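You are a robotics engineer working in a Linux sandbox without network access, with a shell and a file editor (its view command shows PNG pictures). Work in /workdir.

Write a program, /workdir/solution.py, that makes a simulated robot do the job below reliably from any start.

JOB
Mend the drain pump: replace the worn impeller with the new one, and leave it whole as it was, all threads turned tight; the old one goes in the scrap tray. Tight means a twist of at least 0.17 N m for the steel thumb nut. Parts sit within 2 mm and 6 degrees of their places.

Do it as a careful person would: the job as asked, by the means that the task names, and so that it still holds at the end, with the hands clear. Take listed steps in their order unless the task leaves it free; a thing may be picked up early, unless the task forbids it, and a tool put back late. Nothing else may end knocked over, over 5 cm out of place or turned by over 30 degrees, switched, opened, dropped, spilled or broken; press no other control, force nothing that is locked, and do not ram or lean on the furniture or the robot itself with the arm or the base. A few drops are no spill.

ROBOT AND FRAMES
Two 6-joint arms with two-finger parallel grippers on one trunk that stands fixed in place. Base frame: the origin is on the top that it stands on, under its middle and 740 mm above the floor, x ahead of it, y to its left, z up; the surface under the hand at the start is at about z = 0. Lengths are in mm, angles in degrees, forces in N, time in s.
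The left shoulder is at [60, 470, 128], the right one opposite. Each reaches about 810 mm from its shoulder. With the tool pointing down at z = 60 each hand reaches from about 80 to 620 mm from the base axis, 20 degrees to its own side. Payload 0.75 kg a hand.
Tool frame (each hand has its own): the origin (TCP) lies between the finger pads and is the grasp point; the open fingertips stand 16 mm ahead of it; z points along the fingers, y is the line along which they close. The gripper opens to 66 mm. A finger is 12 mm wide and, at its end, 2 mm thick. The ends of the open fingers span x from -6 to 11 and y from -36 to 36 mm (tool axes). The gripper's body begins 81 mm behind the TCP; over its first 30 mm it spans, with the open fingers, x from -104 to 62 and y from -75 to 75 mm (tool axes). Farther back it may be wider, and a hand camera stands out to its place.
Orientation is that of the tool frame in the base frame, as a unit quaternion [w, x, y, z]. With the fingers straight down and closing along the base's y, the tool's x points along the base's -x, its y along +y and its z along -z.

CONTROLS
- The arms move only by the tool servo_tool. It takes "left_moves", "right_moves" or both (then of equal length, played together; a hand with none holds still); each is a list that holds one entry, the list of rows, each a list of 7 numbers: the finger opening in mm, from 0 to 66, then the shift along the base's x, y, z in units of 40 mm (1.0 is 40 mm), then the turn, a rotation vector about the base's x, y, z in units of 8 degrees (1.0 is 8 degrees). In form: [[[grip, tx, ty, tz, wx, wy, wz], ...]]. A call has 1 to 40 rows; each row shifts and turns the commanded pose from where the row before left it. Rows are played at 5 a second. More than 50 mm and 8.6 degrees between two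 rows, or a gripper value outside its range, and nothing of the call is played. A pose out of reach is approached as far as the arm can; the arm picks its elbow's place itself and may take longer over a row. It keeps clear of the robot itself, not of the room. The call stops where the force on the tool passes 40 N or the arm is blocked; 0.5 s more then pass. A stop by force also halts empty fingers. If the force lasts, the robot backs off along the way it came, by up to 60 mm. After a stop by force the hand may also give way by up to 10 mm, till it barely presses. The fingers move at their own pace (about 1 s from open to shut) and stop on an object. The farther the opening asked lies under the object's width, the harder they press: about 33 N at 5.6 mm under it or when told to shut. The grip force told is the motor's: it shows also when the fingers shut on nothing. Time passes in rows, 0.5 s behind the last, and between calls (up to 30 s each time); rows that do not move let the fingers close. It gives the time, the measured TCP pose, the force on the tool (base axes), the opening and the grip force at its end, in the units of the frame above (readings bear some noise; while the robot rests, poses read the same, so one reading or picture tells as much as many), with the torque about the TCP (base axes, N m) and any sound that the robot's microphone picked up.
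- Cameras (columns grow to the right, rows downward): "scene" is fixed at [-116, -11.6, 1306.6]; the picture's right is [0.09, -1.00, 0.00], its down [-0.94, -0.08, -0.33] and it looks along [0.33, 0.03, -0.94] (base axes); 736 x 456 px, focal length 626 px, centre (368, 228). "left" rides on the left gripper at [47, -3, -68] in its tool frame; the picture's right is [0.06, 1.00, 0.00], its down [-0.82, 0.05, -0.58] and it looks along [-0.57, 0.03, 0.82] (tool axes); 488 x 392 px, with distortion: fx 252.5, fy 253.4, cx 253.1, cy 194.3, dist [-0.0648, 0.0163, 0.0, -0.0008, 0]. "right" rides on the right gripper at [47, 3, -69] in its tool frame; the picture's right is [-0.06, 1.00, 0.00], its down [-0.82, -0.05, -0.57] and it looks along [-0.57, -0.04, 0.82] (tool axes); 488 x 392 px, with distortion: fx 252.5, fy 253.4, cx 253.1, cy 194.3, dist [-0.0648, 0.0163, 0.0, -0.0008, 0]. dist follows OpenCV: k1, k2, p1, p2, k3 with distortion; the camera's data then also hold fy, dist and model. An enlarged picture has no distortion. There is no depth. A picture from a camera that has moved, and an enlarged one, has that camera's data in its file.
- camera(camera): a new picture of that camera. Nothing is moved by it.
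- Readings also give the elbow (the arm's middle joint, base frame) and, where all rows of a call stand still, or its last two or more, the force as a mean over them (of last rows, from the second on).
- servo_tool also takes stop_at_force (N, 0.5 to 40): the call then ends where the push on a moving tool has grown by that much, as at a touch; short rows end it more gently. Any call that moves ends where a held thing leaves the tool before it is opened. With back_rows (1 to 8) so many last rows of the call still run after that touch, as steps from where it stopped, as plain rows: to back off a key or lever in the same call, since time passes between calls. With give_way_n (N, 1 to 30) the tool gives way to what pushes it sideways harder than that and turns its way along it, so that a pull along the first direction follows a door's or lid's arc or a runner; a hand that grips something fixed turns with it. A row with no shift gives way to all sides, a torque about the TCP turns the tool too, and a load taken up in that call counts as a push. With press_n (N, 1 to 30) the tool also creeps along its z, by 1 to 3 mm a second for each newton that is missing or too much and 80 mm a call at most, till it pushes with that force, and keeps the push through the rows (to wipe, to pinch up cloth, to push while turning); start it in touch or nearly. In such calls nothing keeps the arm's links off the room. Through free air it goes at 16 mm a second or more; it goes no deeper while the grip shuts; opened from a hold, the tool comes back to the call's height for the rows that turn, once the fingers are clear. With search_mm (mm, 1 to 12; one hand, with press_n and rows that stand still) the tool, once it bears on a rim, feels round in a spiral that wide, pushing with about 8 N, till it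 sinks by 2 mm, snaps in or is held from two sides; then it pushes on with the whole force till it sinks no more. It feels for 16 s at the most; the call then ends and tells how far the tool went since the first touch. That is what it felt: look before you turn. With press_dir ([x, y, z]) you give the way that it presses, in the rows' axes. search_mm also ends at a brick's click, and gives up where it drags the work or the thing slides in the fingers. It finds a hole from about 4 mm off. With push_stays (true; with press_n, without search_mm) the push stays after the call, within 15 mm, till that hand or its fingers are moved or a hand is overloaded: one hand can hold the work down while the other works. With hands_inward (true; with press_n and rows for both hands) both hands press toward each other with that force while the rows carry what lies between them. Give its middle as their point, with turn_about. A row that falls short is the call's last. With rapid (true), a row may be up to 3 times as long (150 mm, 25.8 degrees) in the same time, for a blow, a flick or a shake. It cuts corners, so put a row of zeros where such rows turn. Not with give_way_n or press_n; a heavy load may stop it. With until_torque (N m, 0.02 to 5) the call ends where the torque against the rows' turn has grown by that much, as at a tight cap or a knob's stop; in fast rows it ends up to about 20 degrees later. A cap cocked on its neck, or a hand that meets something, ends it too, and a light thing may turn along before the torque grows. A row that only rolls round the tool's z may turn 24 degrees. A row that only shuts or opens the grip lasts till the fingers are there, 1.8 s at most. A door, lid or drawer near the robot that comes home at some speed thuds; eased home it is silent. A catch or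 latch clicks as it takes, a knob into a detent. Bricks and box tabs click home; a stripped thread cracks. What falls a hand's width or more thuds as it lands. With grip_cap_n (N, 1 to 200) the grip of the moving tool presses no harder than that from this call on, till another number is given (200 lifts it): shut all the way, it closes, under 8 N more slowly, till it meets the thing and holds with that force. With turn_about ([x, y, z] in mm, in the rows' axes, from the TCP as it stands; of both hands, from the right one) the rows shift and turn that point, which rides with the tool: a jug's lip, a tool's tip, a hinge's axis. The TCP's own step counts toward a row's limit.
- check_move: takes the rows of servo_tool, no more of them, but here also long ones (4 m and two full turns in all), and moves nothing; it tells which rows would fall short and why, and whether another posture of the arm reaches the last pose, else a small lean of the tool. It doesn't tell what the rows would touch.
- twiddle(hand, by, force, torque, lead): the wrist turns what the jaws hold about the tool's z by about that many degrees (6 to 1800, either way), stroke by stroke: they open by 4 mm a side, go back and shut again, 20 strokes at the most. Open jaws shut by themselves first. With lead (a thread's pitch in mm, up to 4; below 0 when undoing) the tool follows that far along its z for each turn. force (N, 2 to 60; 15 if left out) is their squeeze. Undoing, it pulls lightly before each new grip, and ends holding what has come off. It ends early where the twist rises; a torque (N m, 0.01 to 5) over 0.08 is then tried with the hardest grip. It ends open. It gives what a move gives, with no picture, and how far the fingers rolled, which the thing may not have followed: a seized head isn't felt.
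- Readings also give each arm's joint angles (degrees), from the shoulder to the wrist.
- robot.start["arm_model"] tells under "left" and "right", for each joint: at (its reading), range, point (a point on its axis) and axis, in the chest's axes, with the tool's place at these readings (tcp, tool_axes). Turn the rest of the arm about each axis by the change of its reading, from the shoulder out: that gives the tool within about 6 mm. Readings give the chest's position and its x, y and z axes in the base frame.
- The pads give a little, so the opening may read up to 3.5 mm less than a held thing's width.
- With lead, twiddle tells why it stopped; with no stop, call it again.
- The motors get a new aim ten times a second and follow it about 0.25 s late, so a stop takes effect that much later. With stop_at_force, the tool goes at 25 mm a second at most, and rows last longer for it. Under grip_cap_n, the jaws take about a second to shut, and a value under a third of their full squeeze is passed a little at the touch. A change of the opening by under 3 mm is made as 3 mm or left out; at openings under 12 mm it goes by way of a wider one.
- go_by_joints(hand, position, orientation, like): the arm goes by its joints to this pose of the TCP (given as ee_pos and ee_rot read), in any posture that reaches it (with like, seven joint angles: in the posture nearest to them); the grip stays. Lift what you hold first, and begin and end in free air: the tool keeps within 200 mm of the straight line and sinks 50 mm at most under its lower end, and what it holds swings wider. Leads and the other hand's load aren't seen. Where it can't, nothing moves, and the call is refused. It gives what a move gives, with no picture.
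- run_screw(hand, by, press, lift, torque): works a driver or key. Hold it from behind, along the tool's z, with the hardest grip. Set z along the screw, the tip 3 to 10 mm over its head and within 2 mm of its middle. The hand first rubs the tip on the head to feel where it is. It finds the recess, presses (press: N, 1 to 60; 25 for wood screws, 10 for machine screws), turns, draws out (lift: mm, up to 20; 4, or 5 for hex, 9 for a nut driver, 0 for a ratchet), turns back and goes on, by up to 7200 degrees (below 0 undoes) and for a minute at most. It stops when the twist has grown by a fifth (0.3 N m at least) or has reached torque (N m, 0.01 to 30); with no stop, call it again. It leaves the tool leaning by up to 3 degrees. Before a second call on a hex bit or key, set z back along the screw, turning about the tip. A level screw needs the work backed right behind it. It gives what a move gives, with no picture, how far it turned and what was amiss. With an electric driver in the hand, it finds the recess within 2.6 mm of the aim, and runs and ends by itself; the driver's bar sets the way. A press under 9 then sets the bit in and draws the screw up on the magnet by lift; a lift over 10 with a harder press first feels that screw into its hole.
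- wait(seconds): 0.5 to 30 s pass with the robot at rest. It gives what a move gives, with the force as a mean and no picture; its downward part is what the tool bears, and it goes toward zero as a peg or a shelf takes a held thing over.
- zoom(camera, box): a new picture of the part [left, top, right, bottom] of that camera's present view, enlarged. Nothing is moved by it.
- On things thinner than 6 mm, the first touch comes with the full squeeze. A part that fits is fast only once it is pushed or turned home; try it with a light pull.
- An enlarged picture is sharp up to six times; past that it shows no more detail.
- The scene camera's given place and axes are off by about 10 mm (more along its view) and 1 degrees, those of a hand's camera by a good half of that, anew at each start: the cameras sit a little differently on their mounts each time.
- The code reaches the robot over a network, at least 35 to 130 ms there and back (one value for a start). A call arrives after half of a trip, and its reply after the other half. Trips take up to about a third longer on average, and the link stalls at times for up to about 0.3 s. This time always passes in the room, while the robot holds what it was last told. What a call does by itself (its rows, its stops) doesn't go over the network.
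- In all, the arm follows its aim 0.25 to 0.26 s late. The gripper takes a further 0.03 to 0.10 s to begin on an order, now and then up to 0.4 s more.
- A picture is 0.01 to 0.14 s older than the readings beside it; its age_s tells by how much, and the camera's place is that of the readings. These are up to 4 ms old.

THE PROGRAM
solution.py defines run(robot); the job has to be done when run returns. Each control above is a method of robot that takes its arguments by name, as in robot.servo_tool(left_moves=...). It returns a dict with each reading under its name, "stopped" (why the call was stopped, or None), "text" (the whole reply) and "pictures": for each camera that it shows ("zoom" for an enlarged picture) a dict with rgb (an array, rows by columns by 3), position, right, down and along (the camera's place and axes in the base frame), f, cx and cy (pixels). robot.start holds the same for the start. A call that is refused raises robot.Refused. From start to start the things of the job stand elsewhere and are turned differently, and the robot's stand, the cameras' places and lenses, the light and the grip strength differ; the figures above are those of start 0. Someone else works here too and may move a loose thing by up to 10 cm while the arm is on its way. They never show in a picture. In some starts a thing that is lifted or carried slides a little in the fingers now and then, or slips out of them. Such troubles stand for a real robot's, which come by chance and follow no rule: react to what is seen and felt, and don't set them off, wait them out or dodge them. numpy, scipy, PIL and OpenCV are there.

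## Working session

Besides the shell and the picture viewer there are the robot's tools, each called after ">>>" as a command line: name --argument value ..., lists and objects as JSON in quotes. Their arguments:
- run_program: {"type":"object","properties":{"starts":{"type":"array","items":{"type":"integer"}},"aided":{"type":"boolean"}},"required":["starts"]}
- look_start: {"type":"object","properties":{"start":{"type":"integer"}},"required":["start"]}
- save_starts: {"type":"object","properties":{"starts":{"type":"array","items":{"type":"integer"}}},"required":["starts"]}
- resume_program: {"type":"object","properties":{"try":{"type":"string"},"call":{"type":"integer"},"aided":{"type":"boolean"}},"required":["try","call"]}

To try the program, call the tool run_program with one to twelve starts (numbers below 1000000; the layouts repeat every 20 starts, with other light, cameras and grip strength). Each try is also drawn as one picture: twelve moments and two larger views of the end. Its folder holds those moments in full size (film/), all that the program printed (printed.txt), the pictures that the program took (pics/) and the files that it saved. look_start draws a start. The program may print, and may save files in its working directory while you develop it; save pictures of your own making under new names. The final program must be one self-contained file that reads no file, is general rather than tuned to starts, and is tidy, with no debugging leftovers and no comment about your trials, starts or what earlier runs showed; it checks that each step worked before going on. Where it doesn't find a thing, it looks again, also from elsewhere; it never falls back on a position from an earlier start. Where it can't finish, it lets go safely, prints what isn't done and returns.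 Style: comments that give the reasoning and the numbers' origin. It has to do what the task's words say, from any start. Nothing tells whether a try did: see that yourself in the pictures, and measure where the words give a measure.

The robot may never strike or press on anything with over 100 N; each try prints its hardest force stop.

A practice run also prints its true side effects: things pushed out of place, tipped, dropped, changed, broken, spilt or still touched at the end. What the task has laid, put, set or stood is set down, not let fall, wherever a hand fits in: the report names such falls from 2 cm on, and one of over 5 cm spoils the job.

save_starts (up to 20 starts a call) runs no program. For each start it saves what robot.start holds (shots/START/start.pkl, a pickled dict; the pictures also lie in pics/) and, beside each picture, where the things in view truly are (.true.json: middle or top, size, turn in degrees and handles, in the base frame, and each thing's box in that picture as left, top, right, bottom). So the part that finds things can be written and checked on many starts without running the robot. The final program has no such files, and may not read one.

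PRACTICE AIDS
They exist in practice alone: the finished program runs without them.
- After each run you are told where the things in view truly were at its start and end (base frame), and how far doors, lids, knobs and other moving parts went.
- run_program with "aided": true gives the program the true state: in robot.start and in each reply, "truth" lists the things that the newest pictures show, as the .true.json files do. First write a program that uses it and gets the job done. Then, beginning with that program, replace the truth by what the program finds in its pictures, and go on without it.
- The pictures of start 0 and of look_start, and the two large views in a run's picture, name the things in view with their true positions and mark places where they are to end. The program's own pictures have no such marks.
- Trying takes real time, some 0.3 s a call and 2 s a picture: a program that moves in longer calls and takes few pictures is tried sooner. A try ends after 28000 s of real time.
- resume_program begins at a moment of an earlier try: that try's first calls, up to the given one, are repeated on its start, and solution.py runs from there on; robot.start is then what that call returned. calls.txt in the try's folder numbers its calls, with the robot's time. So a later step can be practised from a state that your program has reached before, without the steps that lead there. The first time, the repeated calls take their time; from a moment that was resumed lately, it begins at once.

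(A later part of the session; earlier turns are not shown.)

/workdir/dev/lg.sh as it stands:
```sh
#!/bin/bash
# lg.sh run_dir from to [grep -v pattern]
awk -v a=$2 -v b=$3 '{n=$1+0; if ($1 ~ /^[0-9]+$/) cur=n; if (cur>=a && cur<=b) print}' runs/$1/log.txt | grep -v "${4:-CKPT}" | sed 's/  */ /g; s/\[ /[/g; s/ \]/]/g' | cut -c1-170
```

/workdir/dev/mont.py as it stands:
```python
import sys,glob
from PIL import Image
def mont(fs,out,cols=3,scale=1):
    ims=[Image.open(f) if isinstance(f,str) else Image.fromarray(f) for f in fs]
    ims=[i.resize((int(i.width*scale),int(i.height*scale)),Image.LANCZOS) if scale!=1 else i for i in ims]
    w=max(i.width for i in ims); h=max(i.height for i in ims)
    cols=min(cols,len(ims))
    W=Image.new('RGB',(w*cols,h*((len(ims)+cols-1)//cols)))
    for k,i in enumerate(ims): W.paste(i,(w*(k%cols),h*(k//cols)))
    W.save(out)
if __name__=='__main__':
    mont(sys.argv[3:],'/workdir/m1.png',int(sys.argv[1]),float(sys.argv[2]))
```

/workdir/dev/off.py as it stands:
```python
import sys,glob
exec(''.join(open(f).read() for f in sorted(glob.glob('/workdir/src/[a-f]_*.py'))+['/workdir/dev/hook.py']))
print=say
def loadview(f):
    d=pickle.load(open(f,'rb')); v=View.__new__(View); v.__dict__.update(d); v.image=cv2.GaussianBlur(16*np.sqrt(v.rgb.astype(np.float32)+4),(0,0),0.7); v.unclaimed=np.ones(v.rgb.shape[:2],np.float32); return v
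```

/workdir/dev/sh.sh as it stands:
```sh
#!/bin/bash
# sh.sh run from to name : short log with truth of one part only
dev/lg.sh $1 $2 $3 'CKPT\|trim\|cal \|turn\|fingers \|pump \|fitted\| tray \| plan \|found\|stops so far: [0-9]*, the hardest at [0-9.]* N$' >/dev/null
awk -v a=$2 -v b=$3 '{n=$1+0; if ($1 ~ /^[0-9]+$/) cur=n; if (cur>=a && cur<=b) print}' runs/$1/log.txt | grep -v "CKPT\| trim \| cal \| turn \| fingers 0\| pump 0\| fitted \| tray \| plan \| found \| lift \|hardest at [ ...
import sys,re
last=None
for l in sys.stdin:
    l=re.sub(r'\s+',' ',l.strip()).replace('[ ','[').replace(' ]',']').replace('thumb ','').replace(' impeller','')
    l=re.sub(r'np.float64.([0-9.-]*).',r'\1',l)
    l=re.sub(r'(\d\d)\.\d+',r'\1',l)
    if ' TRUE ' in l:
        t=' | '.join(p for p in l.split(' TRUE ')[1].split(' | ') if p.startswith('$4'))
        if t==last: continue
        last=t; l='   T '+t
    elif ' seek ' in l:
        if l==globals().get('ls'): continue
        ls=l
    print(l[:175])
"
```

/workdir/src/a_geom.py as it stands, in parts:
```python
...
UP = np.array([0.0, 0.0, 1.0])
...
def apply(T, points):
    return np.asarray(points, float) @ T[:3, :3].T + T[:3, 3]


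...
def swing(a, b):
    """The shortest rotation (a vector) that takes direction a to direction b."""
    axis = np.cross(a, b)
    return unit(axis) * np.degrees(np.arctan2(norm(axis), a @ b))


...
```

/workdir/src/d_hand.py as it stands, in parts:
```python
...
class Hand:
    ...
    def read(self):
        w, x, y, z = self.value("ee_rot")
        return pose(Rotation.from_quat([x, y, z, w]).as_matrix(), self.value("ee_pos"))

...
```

```bash
cd /workdir; F=' down \| held \| loose '; echo == 12; dev/sh.sh 036_start12 60 215 new "$F" | cut -c1-150; grep "TOSSED\|rolled\|GOT" runs/036_*/log.txt | cut -c6-130
```

```text
== 12
TOSSED new 2 96 [390 115 110] 64
MISHAP 64 tossed do>step
   T new 469 113 14 -178 128
80 136 seek new [390 115 0.]
83 139 seek new [353 226 4.]
84 139 seek new [397 -207 4.]
85 139 seek new [273 -279 0.]
86 139 seek new [278 -364 0.]
87 139 seek new [403 -384 0.]
88 139 seek new [243 50 88.] [314 68 102] 88 127 16 [(130, 20)]
92 152 seek new [314 68 88]
94 156 seek new [243 50 112.]
95 156 seek new [243 50 0.] [254 75 22] 0.35 24 18 [(25, 20)]
99 164 seek new [254 75 0.35]
101 167 seek new [243 50 48.] [324 49 62] 48 126 32 [(125, 30)]
105 176 seek new [324 49 48]
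107 181 seek new [243 50 132.] [278 -27 143] 128 137 62 [(135, 60), (135, 50), (135, 30)]
112 194 seek new [278 -27 128]
117 205 seek new [400 -210 4.]
118 205 seek new [273 -293 0.]
121 209 seek new [304 16 0.]
124 212 seek new [307 18 0.]
125 212 seek new [205 442 0.]
128 217 seek new [277 -190 0.]
129 217 seek new [400 -214 4.]
130 217 seek new [272 -277 0.]
131 217 seek new [402 -378 0.]
132 217 seek new [281 -370 0.]
136 227 seek new [399 -186 0.]
137 227 seek new [318 -184 0.]
138 227 seek new [277 -192 0.]
139 227 seek new [269 -254 0.]
140 227 seek new [34 -50 0.] [17 -22 14] 0.27 128 46 [(130, 50)]
144 237 seek new [17 -22 0.27]
146 241 seek new [533 -253 0.]
149 244 seek new [449 97 0.] [469 115 15] -1.01 4.85 26 [(5, 30), (5, 20)]
154 254 seek new [469 115 0.9] [471 114 15] 1.87 126 175 [(130, 170), (125, 170), (130, 150), (130, 100)]
154 254 grasp left 3 -140 46 -54 20
   T new 466 118 24 -179 128
167 268 spot [389 156 23] 100 50 140 64 left True
173 281 rolled 31 [1.5 -0.4 -0.8] [-1.98 -2.01 -5.51]
   T new 397 126 14 67 128
180 294 seek new [395 176 0.]
MISHAP 180 the new is not where it was left do>step>fetch>put_down
196 320 seek new [408 125 0.] [399 126 14] 0.92 127 128 [(125, 130), (125, 120)]
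200 330 seek new [399 126 0.92] [399 127 15] 1.36 127 192 [(125, 190), (125, 180)]
200 330 grasp left 0 -112 46 53 24
   T new 395 127 27 67 128
210 344 spot [315 312 25] 70 50 115 0.72 left True
036_start12/log.txt:TOSSED new impeller 2 96.45076470548932 [390.02 115.62 110.1 ] 64
036_start12/log.txt:173 281 rolled 31.3 [ 1.5 -0.4 -0.8] [-1.98 -2.01 -5.51]
036_start12/log.txt:216 354 rolled 46.7 [-1.5  1.2 11.5] [-2.38  1.77 -4.65]
036_start12/log.txt:GOT new impeller 237
036_start12/log.txt:TOSSED thumb nut 2 90.29144662567101 [322.57 321.95  88.03] 332
036_start12/log.txt:GOT thumb nut 392
036_start12/log.txt:TOSSED cover 2 112.9727204913622 [320.67 325.91 143.92] 529
036_start12/log.txt:GOT cover 566
036_start12/log.txt:TOSSED strainer 2 94.7602343760777 [ 366.3  -107.97   83.75] 639
036_start12/log.txt:678 1092 rolled 42.1 [-0.5  0.  -2.1] [ 0.09 -1.92 -4.57]
036_start12/log.txt:GOT strainer 700
036_start18/log.txt:GOT new impeller 154
036_start18/log.txt:TOSSED thumb nut 2 92.8207286770226 [343.05 307.06 104.9 ] 323
036_start18/log.txt:367 594 rolled 23.0 [3.3 1.4 6.4] [ 1.16  1.3  -3.56]
036_start18/log.txt:GOT thumb nut 408
036_start18/log.txt:TOSSED cover 2 120.02411928611171 [348.84 334.71 127.85] 521
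036_start18/log.txt:GOT cover 552
036_start18/log.txt:TOSSED strainer 2 107.14345453285847 [572.07 312.08 110.95] 598
036_start18/log.txt:GOT strainer 633
036_start3/log.txt:TOSSED new impeller 2 90.39931127322369 [216.48 138.39 109.24] 65
036_start3/log.txt:GOT new impeller 116
036_start3/log.txt:TOSSED thumb nut 2 115.6076336923275 [305.61 363.84 105.59] 208
036_start3/log.txt:GOT thumb nut 268
036_start3/log.txt:TOSSED cover 2 27.3425862284542 [213.87 -36.93 151.08] 383
036_start5/log.txt:TOSSED new impeller 2 101.0535735017505 [233.32 125.31 113.95] 63
036_start5/log.txt:101 165 rolled 46.6 [-1.2  0.8  6.8] [-2.55 -0.95 -2.34]
036_start5/log.txt:GOT new impeller 125
036_start5/log.txt:TOSSED thumb nut 2 15.866941879533142 [375.42 134.25 120.06] 222
036_start5/log.txt:300 478 rolled 23.1 [0.3 2.1 6.7] [-1.16  1.26 -3.47]
036_start5/log.txt:GOT thumb nut 341
036_start5/log.txt:TOSSED cover 2 111.24398348041434 [ 497.67 -200.49  150.06] 467
036_start5/log.txt:GOT cover 535
036_start5/log.txt:TOSSED strainer 2 93.89680374485825 [126.82  81.26 105.62] 582
036_start5/log.txt:620 989 rolled 56.4 [-0.9  0.8 -1.6] [-3.94 -1.93 -6.45]
036_start5/log.txt:GOT strainer 645
```

```bash
cd /workdir && F=' held \| loose \|seek [a-z ]* \[[-0-9. ]*\]$'; s(){ echo == $1; dev/sh.sh 036_start$1 $2 $3 $4 "$F" | cut -c1-120; }; s 12 205 237 new; s 12 660 700 strainer;  s 18 350 408 nut; s 5 90 125 new; s 5 285 341 nut; s 5 605 645 strainer
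```

```text
== 12
   T new 395 127 27 67 128
210 344 spot [315 312 25] 70 50 115 0.72 left True
213 350 down 12 [0.5 0.1 1.]
214 352 down 1.75 [1.8 -1.8 9.7]
216 354 rolled 46 [-1.5 1.2 11] [-2.38 1.77 -4.65]
   T new 317 305 18 95 0
222 367 seek new [318 307 4.] [318 306 20] 6.57 0.1 268 [(0, 270), (0, 260), (10, 120), (10, 60), (20, 30)]
222 367 grasp left 0 0 15 0.0 0.0
   T new 311 308 38 95 1
GOT new 237
237 386 spot [368. 176. 0.] 0 25 1.3 0.47 left True
== 12
   T strainer 293 -66 23 -18 122
662 1065 seek strainer [309 -86 0.] [309 -86. 11] -0.99 179 515 [(180, 520), (20, 110), (20, 100), (130, -20)]
662 1065 grasp right 0 -133 59 -119 47
   T strainer 308 -91 27 -43 179
672 1078 spot [133 -102 30] 90 50 132 61 left True
675 1088 down 15 [-0.1 0.4 2.2]
676 1089 down -0.54 [-0.8 -0.7 3.8]
678 1092 rolled 42 [-0.5 0. -2.1] [0.09 -1.92 -4.57]
   T strainer 82 -132 13 59 0
685 1104 seek strainer [116 -114 0.] [81 -129 11] -1.32 0.85 490 [(0, 490), (0, 420), (10, 140)]
685 1104 grasp left 0 14 39 -74 14
   T strainer 81 -131 37 60 0
GOT strainer 700
700 1128 spot [128. -80. 0.] 0 25 13 -53 left True
== 18
   T nut 323 347 32 -3 179 | nut 325 49 103 -9 0
361 582 spot [327 317 18] 100 50 138 121 left True
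364 589 down 12 [0. -1.2 1.6]
365 591 down 1.07 [-1.6 -0.1 6.6]
367 594 rolled 23 [3.3 1.4 6.4] [1.16 1.3 -3.56]
   T nut 312 321 16 106 90 | nut 325 49 103 -9 0
373 606 seek nut [320 317 3.4] [317 321 15] 4.06 90 159 [(90, 160), (90, 90)]
373 606 grasp left 0 49 23 23 41
   T nut 308 320 36 107 91 | nut 325 49 103 -9 0
384 623 spot [334 319 5.14] 10 50 48 122 left True
387 628 down 11 [0.9 -0.7 0.7]
388 630 down 1.43 [-0.1 -0.6 1.8]
   T nut 327 321 13 101 0 | nut 325 49 103 -9 0
394 641 seek nut [335 323 4.] [332 322 12] 4.11 0.17 152 [(0, 150), (0, 140), (180, 50), (20, 40), (25, 20)]
394 641 grasp left 0 0 23 -0.0 0.0
   T nut 321 324 31 102 1 | nut 325 49 103 -9 0
GOT nut 408
408 659 spot [432. 48. 0.] 0 25 0.37 -45 left True
== 5
   T new 282 181 36 73 128
95 155 spot [166 26 20] 60 50 99 -103 right True
98 162 down 12 [-0.2 -0.1 0.7]
99 163 down 0.42 [-0.5 0. 1.2]
101 165 rolled 46 [-1.2 0.8 6.8] [-2.55 -0.95 -2.34]
   T new 174 37 14 -65 0
107 176 seek new [168 33 0.] [171 38 14] 0.34 0.04 273 [(0, 270), (0, 260), (10, 130), (20, 90), (20, 60)]
107 176 grasp right 0 0 15 -0.0 0.0
   T new 174 33 28 -65 2
GOT new 125
125 201 spot [432. -144. 0.] 0 25 0.56 90 right True
== 5
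   T nut 375 193 24 -173 179 | nut 283 -85 103 -101 0
294 466 spot [375 128 14] 100 50 138 101 left True
297 473 down 11 [0.3 0.1 1.9]
298 474 down 0.03 [0.6 0. 1.7]
300 478 rolled 23 [0.3 2.1 6.7] [-1.16 1.26 -3.47]
   T nut 368 133 12 -91 90 | nut 283 -85 103 -101 0
306 489 seek nut [369 130 0.] [366 131 11] -0.33 90 203 [(90, 200), (25, 50), (25, 40), (25, 30), (15, 10)]
306 489 grasp left 0 -63 23 -130 34
   T nut 353 137 15 -84 93 | nut 283 -85 103 -101 0
320 507 spot [369 306 6.32] 20 25 62 43 left True
324 520 down 12 [1. -0.2 1.1]
325 521 down -0.01 [-0.6 1.5 3.4]
   T nut 369 310 13 60 0 | nut 283 -85 103 -101 0
331 532 seek nut [367 301 4.] [369 308 11] 2.77 0.28 202 [(0, 200), (5, 120), (180, 110), (180, 90), (20, 70)]
331 532 grasp left 0 0 23 -0.0 0.0
   T nut 363 312 28 60 2 | nut 283 -85 103 -101 0
GOT nut 341
341 546 spot [384. 128. 0.] 0 25 0.98 44 left True
== 5
   T strainer 219 65 13 -67 180
605 960 seek strainer [216 64 0.] [216 64 11] -1.93 179 501 [(180, 500), (180, 490), (180, 310), (30, 60), (0, 50)]
605 960 grasp left 0 -133 59 -124 47
   T strainer 219 65 27 -67 179
614 973 spot [166 10 30] 90 25 132 74 right True
617 985 down 11 [1.4 -0.8 1.7]
618 986 down -0.84 [0.1 -0.3 1.9]
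620 989 rolled 56 [-0.9 0.8 -1.6] [-3.94 -1.93 -6.45]
   T strainer 177 24 13 -179 0
627 1001 seek strainer [179 26 0.] [174 24 11] -1.64 0.2 464 [(0, 460), (0, 310), (5, 210), (10, 180), (10, 140)]
627 1001 grasp right 0 0 39 0.0 0.0
   T strainer 175 22 28 -179 1
GOT strainer 645
645 1026 spot [16. -160. 0.] 0 25 0.94 88 right True
```

```bash
cd /workdir && F=' held \|seek [a-z ]* \[[-0-9. ]*\]$'; s(){ echo == $1; dev/sh.sh 036_start$1 $2 $3 $4 "$F" | cut -c1-175; }; s 3 378 590 cover; awk '$1>=225 && $1<=260 || /MISHAP 233/' runs/036_start18/log.txt | grep -v "TRUE\|tray" | cut -c1-150
```

```text
== 3
[381 servo_tool] left hand out of reach, approached as far as the arm can: row 7 (row 7: joint 5 at its end (1 is at the shoulder); short by 8.0 mm and 4.0 degrees)
[382 servo_tool] heard: thud
TOSSED cover 2 27 [213 -36 151] 383
MISHAP 383 tossed do>step
   T cover 190 -76 23 81 109
[385 servo_tool] left hand out of reach, approached as far as the arm can: row 1 (row 1: the arm is stretched; short by 7.0 mm and 1.0 degrees)
[386 servo_tool] left hand out of reach, approached as far as the arm can: row 4 (row 4: joint 6 at its end (1 is at the shoulder); short by 9.0 mm and 5.0 degrees)
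[388 servo_tool] left hand out of reach, approached as far as the arm can: row 6 (row 6: the arm is stretched; short by 13 mm and 3.0 degrees)
[392 servo_tool] left hand out of reach, approached as far as the arm can: row 2 (row 2: the arm is stretched; short by 22 mm and 5.0 degrees)
[400 servo_tool] left hand out of reach, approached as far as the arm can: row 7 (row 7: the arm is stretched; short by 23 mm and 3.0 degrees)
MISHAP 401 the pump is not where it was do>recover>on_pump>see_fitted>see_pump
[403 servo_tool] left hand out of reach, approached as far as the arm can: row 2 (row 2: the arm is stretched; short by 8.0 mm and 0.0 degrees)
418 624 pump 1.0 [-0.57 -0.57 0.79] [-0.05 -0.1 -0.1]
[419 servo_tool] left hand out of reach, approached as far as the arm can: row 1 (row 1: the arm is stretched; short by 6.0 mm and 0.0 degrees)
422 628 seek cover [195 -77 0.] [188 -76 23] -0.42 108 306 [(110, 310), (110, 300), (110, 280), (110, 240), (110, 180)]
426 639 seek cover [188 -76 0.] [188 -77 23] 0.32 109 531 [(110, 530), (110, 510), (110, 500)]
426 639 grasp left 0 -91 29 70 28
[428 servo_tool] left hand out of reach, approached as far as the arm can: row 3 (row 3: the arm is stretched; short by 32 mm and 1.0 degrees)
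429 652 loose cover 0.87 [210 -81 32] [1.01 1.39 0.57] 108
[431 servo_tool] left hand out of reach, approached as far as the arm can: row 4 (row 4: joint 6 at its end (1 is at the shoulder); short by 5.0 mm and 5.0 degrees)
[432 servo_tool] left hand out of reach, approached as far as the arm can: row 1 (row 1: joint 6 at its end (1 is at the shoulder); short by 6.0 mm and 5.0 degrees)
[433 servo_tool] left hand out of reach, approached as far as the arm can: row 1 (row 1: joint 3, 6 at its end (1 is at the shoulder); short by 3.0 mm and 3.0 degrees)
[434 servo_tool] left hand out of reach, approached as far as the arm can: row 1 (row 1: joint 3, 6 at its end (1 is at the shoulder); short by 5.0 mm and 5.0 degrees)
[435 servo_tool] left hand out of reach, approached as far as the arm can: row 1 (row 1: joint 3, 6 at its end (1 is at the shoulder); short by 5.0 mm and 5.0 degrees)
[436 servo_tool] left hand out of reach, approached as far as the arm can: row 1 (row 1: joint 3, 6 at its end (1 is at the shoulder); short by 4.0 mm and 5.0 degrees)
437 660 loose cover 0.97 [209 -80 32] [-1.05 1.47 0.15] 109
[438 servo_tool] left hand out of reach, approached as far as the arm can: row 1 (row 1: joint 3, 6 at its end (1 is at the shoulder); short by 5.0 mm and 6.0 degrees)
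[439 servo_tool] left hand out of reach, approached as far as the arm can: row 1 (row 1: joint 3, 6 at its end (1 is at the shoulder); short by 5.0 mm and 5.0 degrees)
[440 servo_tool] left hand out of reach, approached as far as the arm can: row 1 (row 1: joint 3, 6 at its end (1 is at the shoulder); short by 5.0 mm and 5.0 degrees)
[441 servo_tool] left hand out of reach, approached as far as the arm can: row 1 (row 1: joint 3, 6 at its end (1 is at the shoulder); short by 4.0 mm and 5.0 degrees)
[442 servo_tool] left hand out of reach, approached as far as the arm can: row 1 (row 1: joint 3, 6 at its end (1 is at the shoulder); short by 5.0 mm and 5.0 degrees)
[443 servo_tool] left hand out of reach, approached as far as the arm can: row 1 (row 1: joint 3, 6 at its end (1 is at the shoulder); short by 4.0 mm and 5.0 degrees)
[444 servo_tool] left hand out of reach, approached as far as the arm can: row 1 (row 1: joint 3, 6 at its end (1 is at the shoulder); short by 4.0 mm and 6.0 degrees)
446 667 missed 0.0
MISHAP 447 the fingers miss the cover do>step>fetch>take
[450 servo_tool] left hand out of reach, approached as far as the arm can: row 1 (row 1: joint 6 at its end (1 is at the shoulder); short by 12 mm and 1.0 degrees)
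[451 servo_tool] left hand out of reach, approached as far as the arm can: row 1 (row 1: joint 6 at its end (1 is at the shoulder); short by 29 mm and 3.0 degrees)
[452 servo_tool] left hand out of reach, approached as far as the arm can: row 2 (row 2: joint 6 at its end (1 is at the shoulder); short by 23 mm and 5.0 degrees)
[454 servo_tool] left hand out of reach, approached as far as the arm can: row 2 (row 2: joint 3, 6 at its end (1 is at the shoulder); short by 19 mm and 5.0 degrees)
[456 servo_tool] left hand out of reach, approached as far as the arm can: row 2 (row 2: joint 3, 6 at its end (1 is at the shoulder); short by 19 mm and 4.0 degrees)
[462 servo_tool] left hand out of reach, approached as far as the arm can: row 2 (row 2: joint 6 at its end (1 is at the shoulder); short by 29 mm and 4.0 degrees)
[464 servo_tool] left hand out of reach, approached as far as the arm can: row 1 (row 1: joint 6 at its end (1 is at the shoulder); short by 8.0 mm and 0.0 degrees)
467 688 seek cover [195 -75 0.] [188 -76 23] -0.12 108 309 [(110, 310), (110, 290), (110, 190), (110, 180), (110, 160)]
471 699 seek cover [188 -76 0.] [188 -77 23] 0.19 109 524 [(110, 520), (110, 510), (110, 480), (110, 470)]
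471 699 grasp left 0 -91 29 76 18
[473 servo_tool] left hand out of reach, approached as far as the arm can: row 3 (row 3: joint 6 at its end (1 is at the shoulder); short by 31 mm and 0.0 degrees)
474 712 loose cover 0.87 [210 -81 32] [0.06 1.55 0.63] 109
[475 servo_tool] left hand out of reach, approached as far as the arm can: row 2 (row 2: joint 3, 6 at its end (1 is at the shoulder); short by 11 mm and 0.0 degrees)
[476 servo_tool] left hand out of reach, approached as far as the arm can: row 1 (row 1: joint 6 at its end (1 is at the shoulder); short by 6.0 mm and 6.0 degrees)
[477 servo_tool] left hand out of reach, approached as far as the arm can: row 1 (row 1: joint 6 at its end (1 is at the shoulder); short by 6.0 mm and 6.0 degrees)
[478 servo_tool] left hand out of reach, approached as far as the arm can: row 1 (row 1: joint 6 at its end (1 is at the shoulder); short by 6.0 mm and 6.0 degrees)
[479 servo_tool] left hand out of reach, approached as far as the arm can: row 1 (row 1: joint 6 at its end (1 is at the shoulder); short by 6.0 mm and 6.0 degrees)
[480 servo_tool] left hand out of reach, approached as far as the arm can: row 1 (row 1: joint 6 at its end (1 is at the shoulder); short by 6.0 mm and 6.0 degrees)
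[481 servo_tool] left hand out of reach, approached as far as the arm can: row 1 (row 1: joint 6 at its end (1 is at the shoulder); short by 6.0 mm and 6.0 degrees)
482 718 loose cover 0.92 [210 -81 32] [0.43 -0.31 0.04] 109
[483 servo_tool] left hand out of reach, approached as far as the arm can: row 1 (row 1: joint 6 at its end (1 is at the shoulder); short by 6.0 mm and 6.0 degrees)
[484 servo_tool] left hand out of reach, approached as far as the arm can: row 1 (row 1: joint 6 at its end (1 is at the shoulder); short by 7.0 mm and 6.0 degrees)
[485 servo_tool] left hand out of reach, approached as far as the arm can: row 1 (row 1: joint 6 at its end (1 is at the shoulder); short by 6.0 mm and 6.0 degrees)
[486 servo_tool] left hand out of reach, approached as far as the arm can: row 1 (row 1: joint 6 at its end (1 is at the shoulder); short by 6.0 mm and 6.0 degrees)
[487 servo_tool] left hand out of reach, approached as far as the arm can: row 1 (row 1: joint 6 at its end (1 is at the shoulder); short by 6.0 mm and 6.0 degrees)
[488 servo_tool] left hand out of reach, approached as far as the arm can: row 1 (row 1: joint 6 at its end (1 is at the shoulder); short by 6.0 mm and 6.0 degrees)
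[489 servo_tool] left hand out of reach, approached as far as the arm can: row 1 (row 1: joint 6 at its end (1 is at the shoulder); short by 6.0 mm and 6.0 degrees)
491 725 missed 0.0
MISHAP 492 the fingers miss the cover do>step>fetch>take
[495 servo_tool] left hand out of reach, approached as far as the arm can: row 1 (row 1: joint 6 at its end (1 is at the shoulder); short by 20 mm and 2.0 degrees)
[496 servo_tool] left hand out of reach, approached as far as the arm can: row 1 (row 1: joint 6 at its end (1 is at the shoulder); short by 24 mm and 1.0 degrees)
[497 servo_tool] left hand out of reach, approached as far as the arm can: row 2 (row 2: joint 6 at its end (1 is at the shoulder); short by 23 mm and 5.0 degrees)
[499 servo_tool] left hand out of reach, approached as far as the arm can: row 2 (row 2: joint 3, 6 at its end (1 is at the shoulder); short by 19 mm and 5.0 degrees)
[501 servo_tool] left hand out of reach, approached as far as the arm can: row 2 (row 2: joint 3, 6 at its end (1 is at the shoulder); short by 23 mm and 5.0 degrees)
[507 servo_tool] left hand out of reach, approached as far as the arm can: row 2 (row 2: joint 6 at its end (1 is at the shoulder); short by 29 mm and 4.0 degrees)
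[509 servo_tool] left hand out of reach, approached as far as the arm can: row 1 (row 1: joint 6 at its end (1 is at the shoulder); short by 7.0 mm and 0.0 degrees)
512 746 seek cover [195 -75 0.] [188 -76 23] -0.13 108 309 [(110, 310), (110, 220)]
516 757 seek cover [188 -76 0.] [188 -77 23] 0.1 109 489 [(110, 490), (110, 480), (110, 470), (110, 430), (110, 330)]
516 757 grasp right 0 140 61 101 35
[517 servo_tool] right hand out of reach, approached as far as the arm can: row 14 (row 14: the arm would meet the other arm; short by 3.0 mm and 6.0 degrees)
518 769 loose cover 0.86 [210 -81 30] [0.33 0.89 -0.65] 108
[519 servo_tool] right hand out of reach, approached as far as the arm can: row 1 (row 1: the arm would meet the other arm; short by 23 mm and 0.0 degrees)
[520 servo_tool] right hand out of reach, approached as far as the arm can: row 1 (row 1: the arm would meet the other arm; short by 6.0 mm and 6.0 degrees)
[521 servo_tool] right hand out of reach, approached as far as the arm can: row 1 (row 1: the arm would meet the other arm; short by 6.0 mm and 6.0 degrees)
[522 servo_tool] right hand out of reach, approached as far as the arm can: row 1 (row 1: the arm would meet the other arm; short by 6.0 mm and 6.0 degrees)
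[523 servo_tool] right hand out of reach, approached as far as the arm can: row 1 (row 1: the arm would meet the other arm; short by 6.0 mm and 6.0 degrees)
[524 servo_tool] right hand out of reach, approached as far as the arm can: row 1 (row 1: the arm would meet the other arm; short by 6.0 mm and 6.0 degrees)
[525 servo_tool] right hand out of reach, approached as far as the arm can: row 1 (row 1: the arm would meet the other arm; short by 6.0 mm and 6.0 degrees)
526 774 loose cover 0.88 [210 -82 30] [-0. -0.15 -0.11] 108
[527 servo_tool] right hand out of reach, approached as far as the arm can: row 1 (row 1: the arm would meet the other arm; short by 7.0 mm and 6.0 degrees)
[528 servo_tool] right hand out of reach, approached as far as the arm can: row 1 (row 1: the arm would meet the other arm; short by 7.0 mm and 6.0 degrees)
[529 servo_tool] right hand out of reach, approached as far as the arm can: row 1 (row 1: the arm would meet the other arm; short by 7.0 mm and 6.0 degrees)
[530 servo_tool] right hand out of reach, approached as far as the arm can: row 1 (row 1: the arm would meet the other arm; short by 7.0 mm and 6.0 degrees)
[531 servo_tool] right hand out of reach, approached as far as the arm can: row 1 (row 1: the arm would meet the other arm; short by 7.0 mm and 6.0 degrees)
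[532 servo_tool] right hand out of reach, approached as far as the arm can: row 1 (row 1: the arm would meet the other arm; short by 7.0 mm and 6.0 degrees)
[533 servo_tool] right hand out of reach, approached as far as the arm can: row 1 (row 1: the arm would meet the other arm; short by 7.0 mm and 6.0 degrees)
535 782 missed 0.0
MISHAP 536 the fingers miss the cover do>step>fetch>take
[539 servo_tool] right hand out of reach, approached as far as the arm can: row 1 (row 1: the arm would meet the other arm; short by 9.0 mm and 0.0 degrees)
[541 servo_tool] left hand out of reach, approached as far as the arm can: row 2 (row 2: joint 6 at its end (1 is at the shoulder); short by 23 mm and 5.0 degrees)
[543 servo_tool] left hand out of reach, approached as far as the arm can: row 2 (row 2: joint 3, 6 at its end (1 is at the shoulder); short by 19 mm and 5.0 degrees)
[545 servo_tool] left hand out of reach, approached as far as the arm can: row 2 (row 2: joint 3, 6 at its end (1 is at the shoulder); short by 18 mm and 4.0 degrees)
[551 servo_tool] left hand out of reach, approached as far as the arm can: row 2 (row 2: joint 6 at its end (1 is at the shoulder); short by 28 mm and 4.0 degrees)
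[553 servo_tool] left hand out of reach, approached as far as the arm can: row 1 (row 1: joint 6 at its end (1 is at the shoulder); short by 8.0 mm and 0.0 degrees)
[554 servo_tool] right hand out of reach, approached as far as the arm can: row 9 (row 9: the arm is stretched; short by 16 mm and 3.0 degrees)
[558 servo_tool] left hand out of reach, approached as far as the arm can: row 2 (row 2: joint 6 at its end (1 is at the shoulder); short by 34 mm and 5.0 degrees)
560 813 seek cover [191 -110 0.] [189 -78 23] 0.73 113 159 [(115, 160), (115, 150), (115, 100), (15, 80), (140, 50)]
[561 servo_tool] left hand out of reach, approached as far as the arm can: row 2 (row 2: joint 3, 6 at its end (1 is at the shoulder); short by 31 mm and 5.0 degrees)
[562 servo_tool] right hand out of reach, approached as far as the arm can: row 16 (row 16: the arm is stretched; short by 11 mm and 4.0 degrees)
[564 servo_tool] right hand out of reach, approached as far as the arm can: row 1 (row 1: the arm is stretched; short by 25 mm and 0.0 degrees)
[566 servo_tool] right hand out of reach, approached as far as the arm can: row 1 (row 1: joint 5 at its end (1 is at the shoulder); short by 23 mm and 0.0 degrees)
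[567 servo_tool] left hand out of reach, approached as far as the arm can: row 2 (row 2: joint 6 at its end (1 is at the shoulder); short by 31 mm and 5.0 degrees)
570 831 seek cover [-80 -142 0.] [-82 -140 28] 0.0 145 34 [(145, 30), (145, 20)]
[571 servo_tool] left hand out of reach, approached as far as the arm can: row 2 (row 2: joint 3, 6 at its end (1 is at the shoulder); short by 31 mm and 5.0 degrees)
[572 servo_tool] right hand out of reach, approached as far as the arm can: row 2 (row 2: joint 5 at its end (1 is at the shoulder); short by 21 mm and 6.0 degrees)
[574 servo_tool] right hand out of reach, approached as far as the arm can: row 1 (row 1: joint 5 at its end (1 is at the shoulder); short by 21 mm and 0.0 degrees)
575 846 seek cover [-82 -140 0.] [-76 -124 34] -3.62 33 45 [(35, 50)]
[576 servo_tool] right hand out of reach, approached as far as the arm can: row 1 (row 1: joint 5 at its end (1 is at the shoulder); short by 23 mm and 0.0 degrees)
[577 servo_tool] left hand out of reach, approached as far as the arm can: row 2 (row 2: joint 6 at its end (1 is at the shoulder); short by 31 mm and 5.0 degrees)
582 854 seek cover [323 105 48.] [280 156 81] 27 27 58 [(30, 60)]
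[583 servo_tool] stopped in row 10 (left hand): the arm was blocked (arm near the other arm); the commanded pose is now the measured one
MISHAP 583 the left hand meets something do>recover>find_loose>inspect>go>travel>move>play
[586 servo_tool] left hand out of reach, approached as far as the arm can: row 1 (row 1: joint 3 at its end (1 is at the shoulder); short by 11 mm and 2.0 degrees)
[588 servo_tool] stopped in row 9 (left hand): the arm was blocked; the commanded pose is now the measured one
MISHAP 588 the left hand meets something do>recover>find_pump_again>find_pump>overlook>travel>move>play
TROUBLE the left hand meets something
real 909
226 363 turn -330 22.7 -0.06 [-1.2 -0.6  0.1]
228 365 pump 0.74 [-6.59  3.97 -0.67] [0.32 0.15 2.28]
228 365 fitted thumb nut 0.86 [-0.2   0.08  2.13] 0.25
231 TRUTH pump motor [272.  64.  56. -12.   0.] -> [268.  62.  56.  -9.   0.]
231 374 turn -330 0.0 0.03 [ 0.2 -1.9  0.2]
233 375 pump 0.78 [-4.47 -4.91  0.41] [-0.08 -0.23  4.57]
233 375 fitted thumb nut 0.0 [0. 0. 0.] 0.0
MISHAP 233 a thumb nut is not on its stud do>step>unscrew>gauge
239 386 found 0.83 [272.69  58.83  29.87] [271.48  59.44   1.08] -9.1 0.33
247 397 plan [ 408. -208.    0.] ['left', 'left', 'left', 'left', 'left', 'left']
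249 403 pump 0.77 [ 0.8  -0.38  0.65] [-0.37 -0.08 -0.1 ]
249 403 fitted thumb nut 0.87 [ 0.2  -0.08  2.38] 0.14
249 403 grasp left 0 0 23 0.0 0.0
251 405 pump 0.76 [ 0.12 -0.17 -0.23] [0.17 0.08 0.1 ]
254 408 trim 2 [ 0.84 -0.11 -2.94] [-0.49 -0.13  0.03]
255 408 pump 0.76 [ 0.37  0.05 -0.18] [ 0.03  0.06 -0.01]
259 416 turn -330 22.3 -0.04 [-0.4  0.5 -0.6]
```

```bash
cd /workdir && grep TRUTH runs/036_start18/log.txt | cut -c1-120; awk '$1>=160 && $1<=233' runs/036_start18/log.txt | grep -v "TRUE\|tray\|TRUTH" | cut -c1-110;  grep -c "TRUTH pump" runs/03[126]_*/log.txt | tr '\n' ' '
```

```text
193 TRUTH pump motor [291.  72.  56. -42.   0.] -> [293.  61.  56. -37.   0.]
196 TRUTH pump motor [293.  61.  56. -37.   0.] -> [289.  67.  56. -32.   0.]
204 TRUTH pump motor [289.  67.  56. -32.   0.] -> [284.  65.  56. -28.   0.]
209 TRUTH pump motor [284.  65.  56. -28.   0.] -> [280.  73.  56. -23.   0.]
216 TRUTH pump motor [280.  73.  56. -23.   0.] -> [279.  63.  56. -16.   0.]
221 TRUTH pump motor [279.  63.  56. -16.   0.] -> [272.  64.  56. -12.   0.]
231 TRUTH pump motor [272.  64.  56. -12.   0.] -> [268.  62.  56.  -9.   0.]
359 TRUTH pump parts tray [352. 348.   8. -96.   0.] -> [345. 347.   8. -96.   0.]
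366 TRUTH pump parts tray [345. 347.   8. -96.   0.] -> [336. 344.   8. -97.   0.]
161 275 loose new impeller 0.78 [432.   149.78   1.01] [0.68 0.03 1.01] 0.63
161 275 grasp left 0 0 23 0.0 0.0
163 279 pump 0.82 [ 0.96 -0.04 -0.03] [0.03 0.1  0.03]
169 284 trim 5 [-0.22 -0.42 -1.17] [-0.89 -0.47  0.35]
170 284 pump 0.84 [0.07 0.03 0.25] [ 0.03 -0.06  0.04]
177 291 trim 5 [-0.01 -1.32 -0.64] [-0.7  -0.19 -0.11]
180 298 turn -330 22.7 -0.04 [ 0.3 -0.9 -0.3]
182 300 pump 0.8 [ 0.24 -0.38 -0.25] [ 0.12  0.16 -0.15]
182 300 fitted thumb nut 0.86 [-0.14  0.13  0.69] 0.14
185 308 turn -330 23.4 -0.06 [-0.1 -1.  -3.7]
187 310 pump 0.8 [-0.03  0.06 -0.11] [ 0.02 -0.03  0.01]
187 310 fitted thumb nut 0.88 [-0.24  0.18  1.94] 0.13
191 315 trim 3 [-1.85  1.48 -1.99] [0.74 0.55 0.27]
193 320 turn -330 9.7 -0.01 [-2.9  0.   0. ]
195 321 pump 0.71 [  2.61 -11.33   0.26] [-0.12  0.05  4.56]
195 321 fitted thumb nut 0.91 [ 0.04 -0.01  1.61] 0.21
202 329 trim 5 [ 3.82 -0.67  1.22] [-0.41 -1.47  2.74]
204 333 turn -330 0.0 0.01 [ 0.   0.9 -0.5]
206 335 pump 0.77 [-9.26  3.76  0.07] [-0.17  0.04  9.16]
206 335 fitted thumb nut 0.86 [-0.16 -0.05  1.36] 0.06
213 343 trim 5 [ 2.34  0.39 -0.19] [-0.79 -0.92  1.53]
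215 347 turn -330 0.0 -0.04 [-0.2  0.2 -0.7]
217 349 pump 0.77 [-3.42 -2.55 -0.05] [-0.1  -0.01 11.68]
217 349 fitted thumb nut 0.9 [-0.22 -0.03  1.84] 0.09
224 357 trim 5 [ 4.37 -0.19  4.52] [-0.54 -0.9   1.12]
226 363 turn -330 22.7 -0.06 [-1.2 -0.6  0.1]
228 365 pump 0.74 [-6.59  3.97 -0.67] [0.32 0.15 2.28]
228 365 fitted thumb nut 0.86 [-0.2   0.08  2.13] 0.25
231 374 turn -330 0.0 0.03 [ 0.2 -1.9  0.2]
233 375 pump 0.78 [-4.47 -4.91  0.41] [-0.08 -0.23  4.57]
233 375 fitted thumb nut 0.0 [0. 0. 0.] 0.0
runs/031_start1/log.txt:11 runs/031_start10/log.txt:15 runs/031_start11/log.txt:10 runs/031_start2/log.txt:12 runs/031_start4/log.txt:19 runs/031_start9/log.txt:12 runs/032_start12/log.txt:0 runs/032_start13/log.txt:1 runs/032_start15/log.txt:2 runs/032_start16/log.txt:2 runs/032_start17/log.txt:5 runs/032_start18/log.txt:0 runs/032_start19/log.txt:0 runs/032_start5/log.txt:0 runs/036_start12/log.txt:2 runs/036_start18/log.txt:9 runs/036_start3/log.txt:1 runs/036_start5/log.txt:0 
```

```bash
cd /workdir && grep -n "servo_tool\]\|go_by" runs/036_start18/log.txt | cut -c1-200 | head; ls runs/036_start18/v | grep "^01[89]\|^02[0-3]" | grep "pump.jpg"; python3 dev/mont.py 3 1 $(ls runs/036_start18/v/0{170,182,187,195,206,217}_pump.jpg); python3 - <<'E'
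exec(open('/workdir/dev/off.py').read())
for n in (163,170,182,187,195,206,217,228,233,251,255):
    v=loadview('/workdir/runs/036_start18/v/%04d_pump.pkl'%n); T=v.pose; P=v.poses[0]
    print(n,v.read[:3,3],swing(-UP,v.read[:3,2]),'nut',apply(P,[-60,0,106]))
E
```

```text
33:   [61 servo_tool] stopped in row 34 (left hand): the force on the tool passed its limit at 56 N (the readings are from after the stop); the commanded pose is now the measured one
116:   [193 servo_tool] stopped in row 8 (left hand): the held thing left the tool; the commanded pose is now the measured one
123:   [204 servo_tool] stopped in row 6 (left hand): the held thing left the tool; the commanded pose is now the measured one
129:   [215 servo_tool] stopped in row 4 (left hand): the held thing left the tool; the commanded pose is now the measured one
140:   [231 servo_tool] stopped in row 7 (left hand): the held thing left the tool; the commanded pose is now the measured one
198:   [322 servo_tool] heard: thud
0182_pump.jpg
0187_pump.jpg
0195_pump.jpg
0206_pump.jpg
0217_pump.jpg
0228_pump.jpg
0233_pump.jpg
163 [246.37 115.61 178.33] [ 1.49  1.65 -0.  ] nut [248.9  110.12 106.07]
170 [245.58 112.43 138.32] [ 1.29  1.5  -0.  ] nut [248.93 110.11 106.29]
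182 [246.47 111.6  120.49] [ 0.55  1.26 -0.  ] nut [249.29 109.83 106.26]
187 [246.29 112.02 122.6 ] [ 0.87  1.19 -0.  ] nut [249.24 109.88 106.14]
195 [243.12 113.54 120.27] [ 0.96  1.38 -0.  ] nut [248.83  94.87 106.36]
206 [261.95 107.72 118.94] [ 2.44  1.02 -0.  ] nut [234.42  90.57 106.37]
217 [238.14 102.33 124.41] [ 3.85  1.82 -0.  ] nut [226.4   76.71 106.27]
228 [222.19  78.21 115.91] [ 3.39  1.22 -0.  ] nut [219.21  78.34 105.84]
233 [235.99  92.91 122.15] [ 4.41  0.39 -0.  ] nut [213.74  68.76 106.  ]
251 [206.85  73.01 183.63] [ 1.69  1.39 -0.  ] nut [213.15  68.41 106.4 ]
255 [209.51  70.97 142.81] [ 1.    1.13 -0.  ] nut [213.53  68.47 106.29]
```

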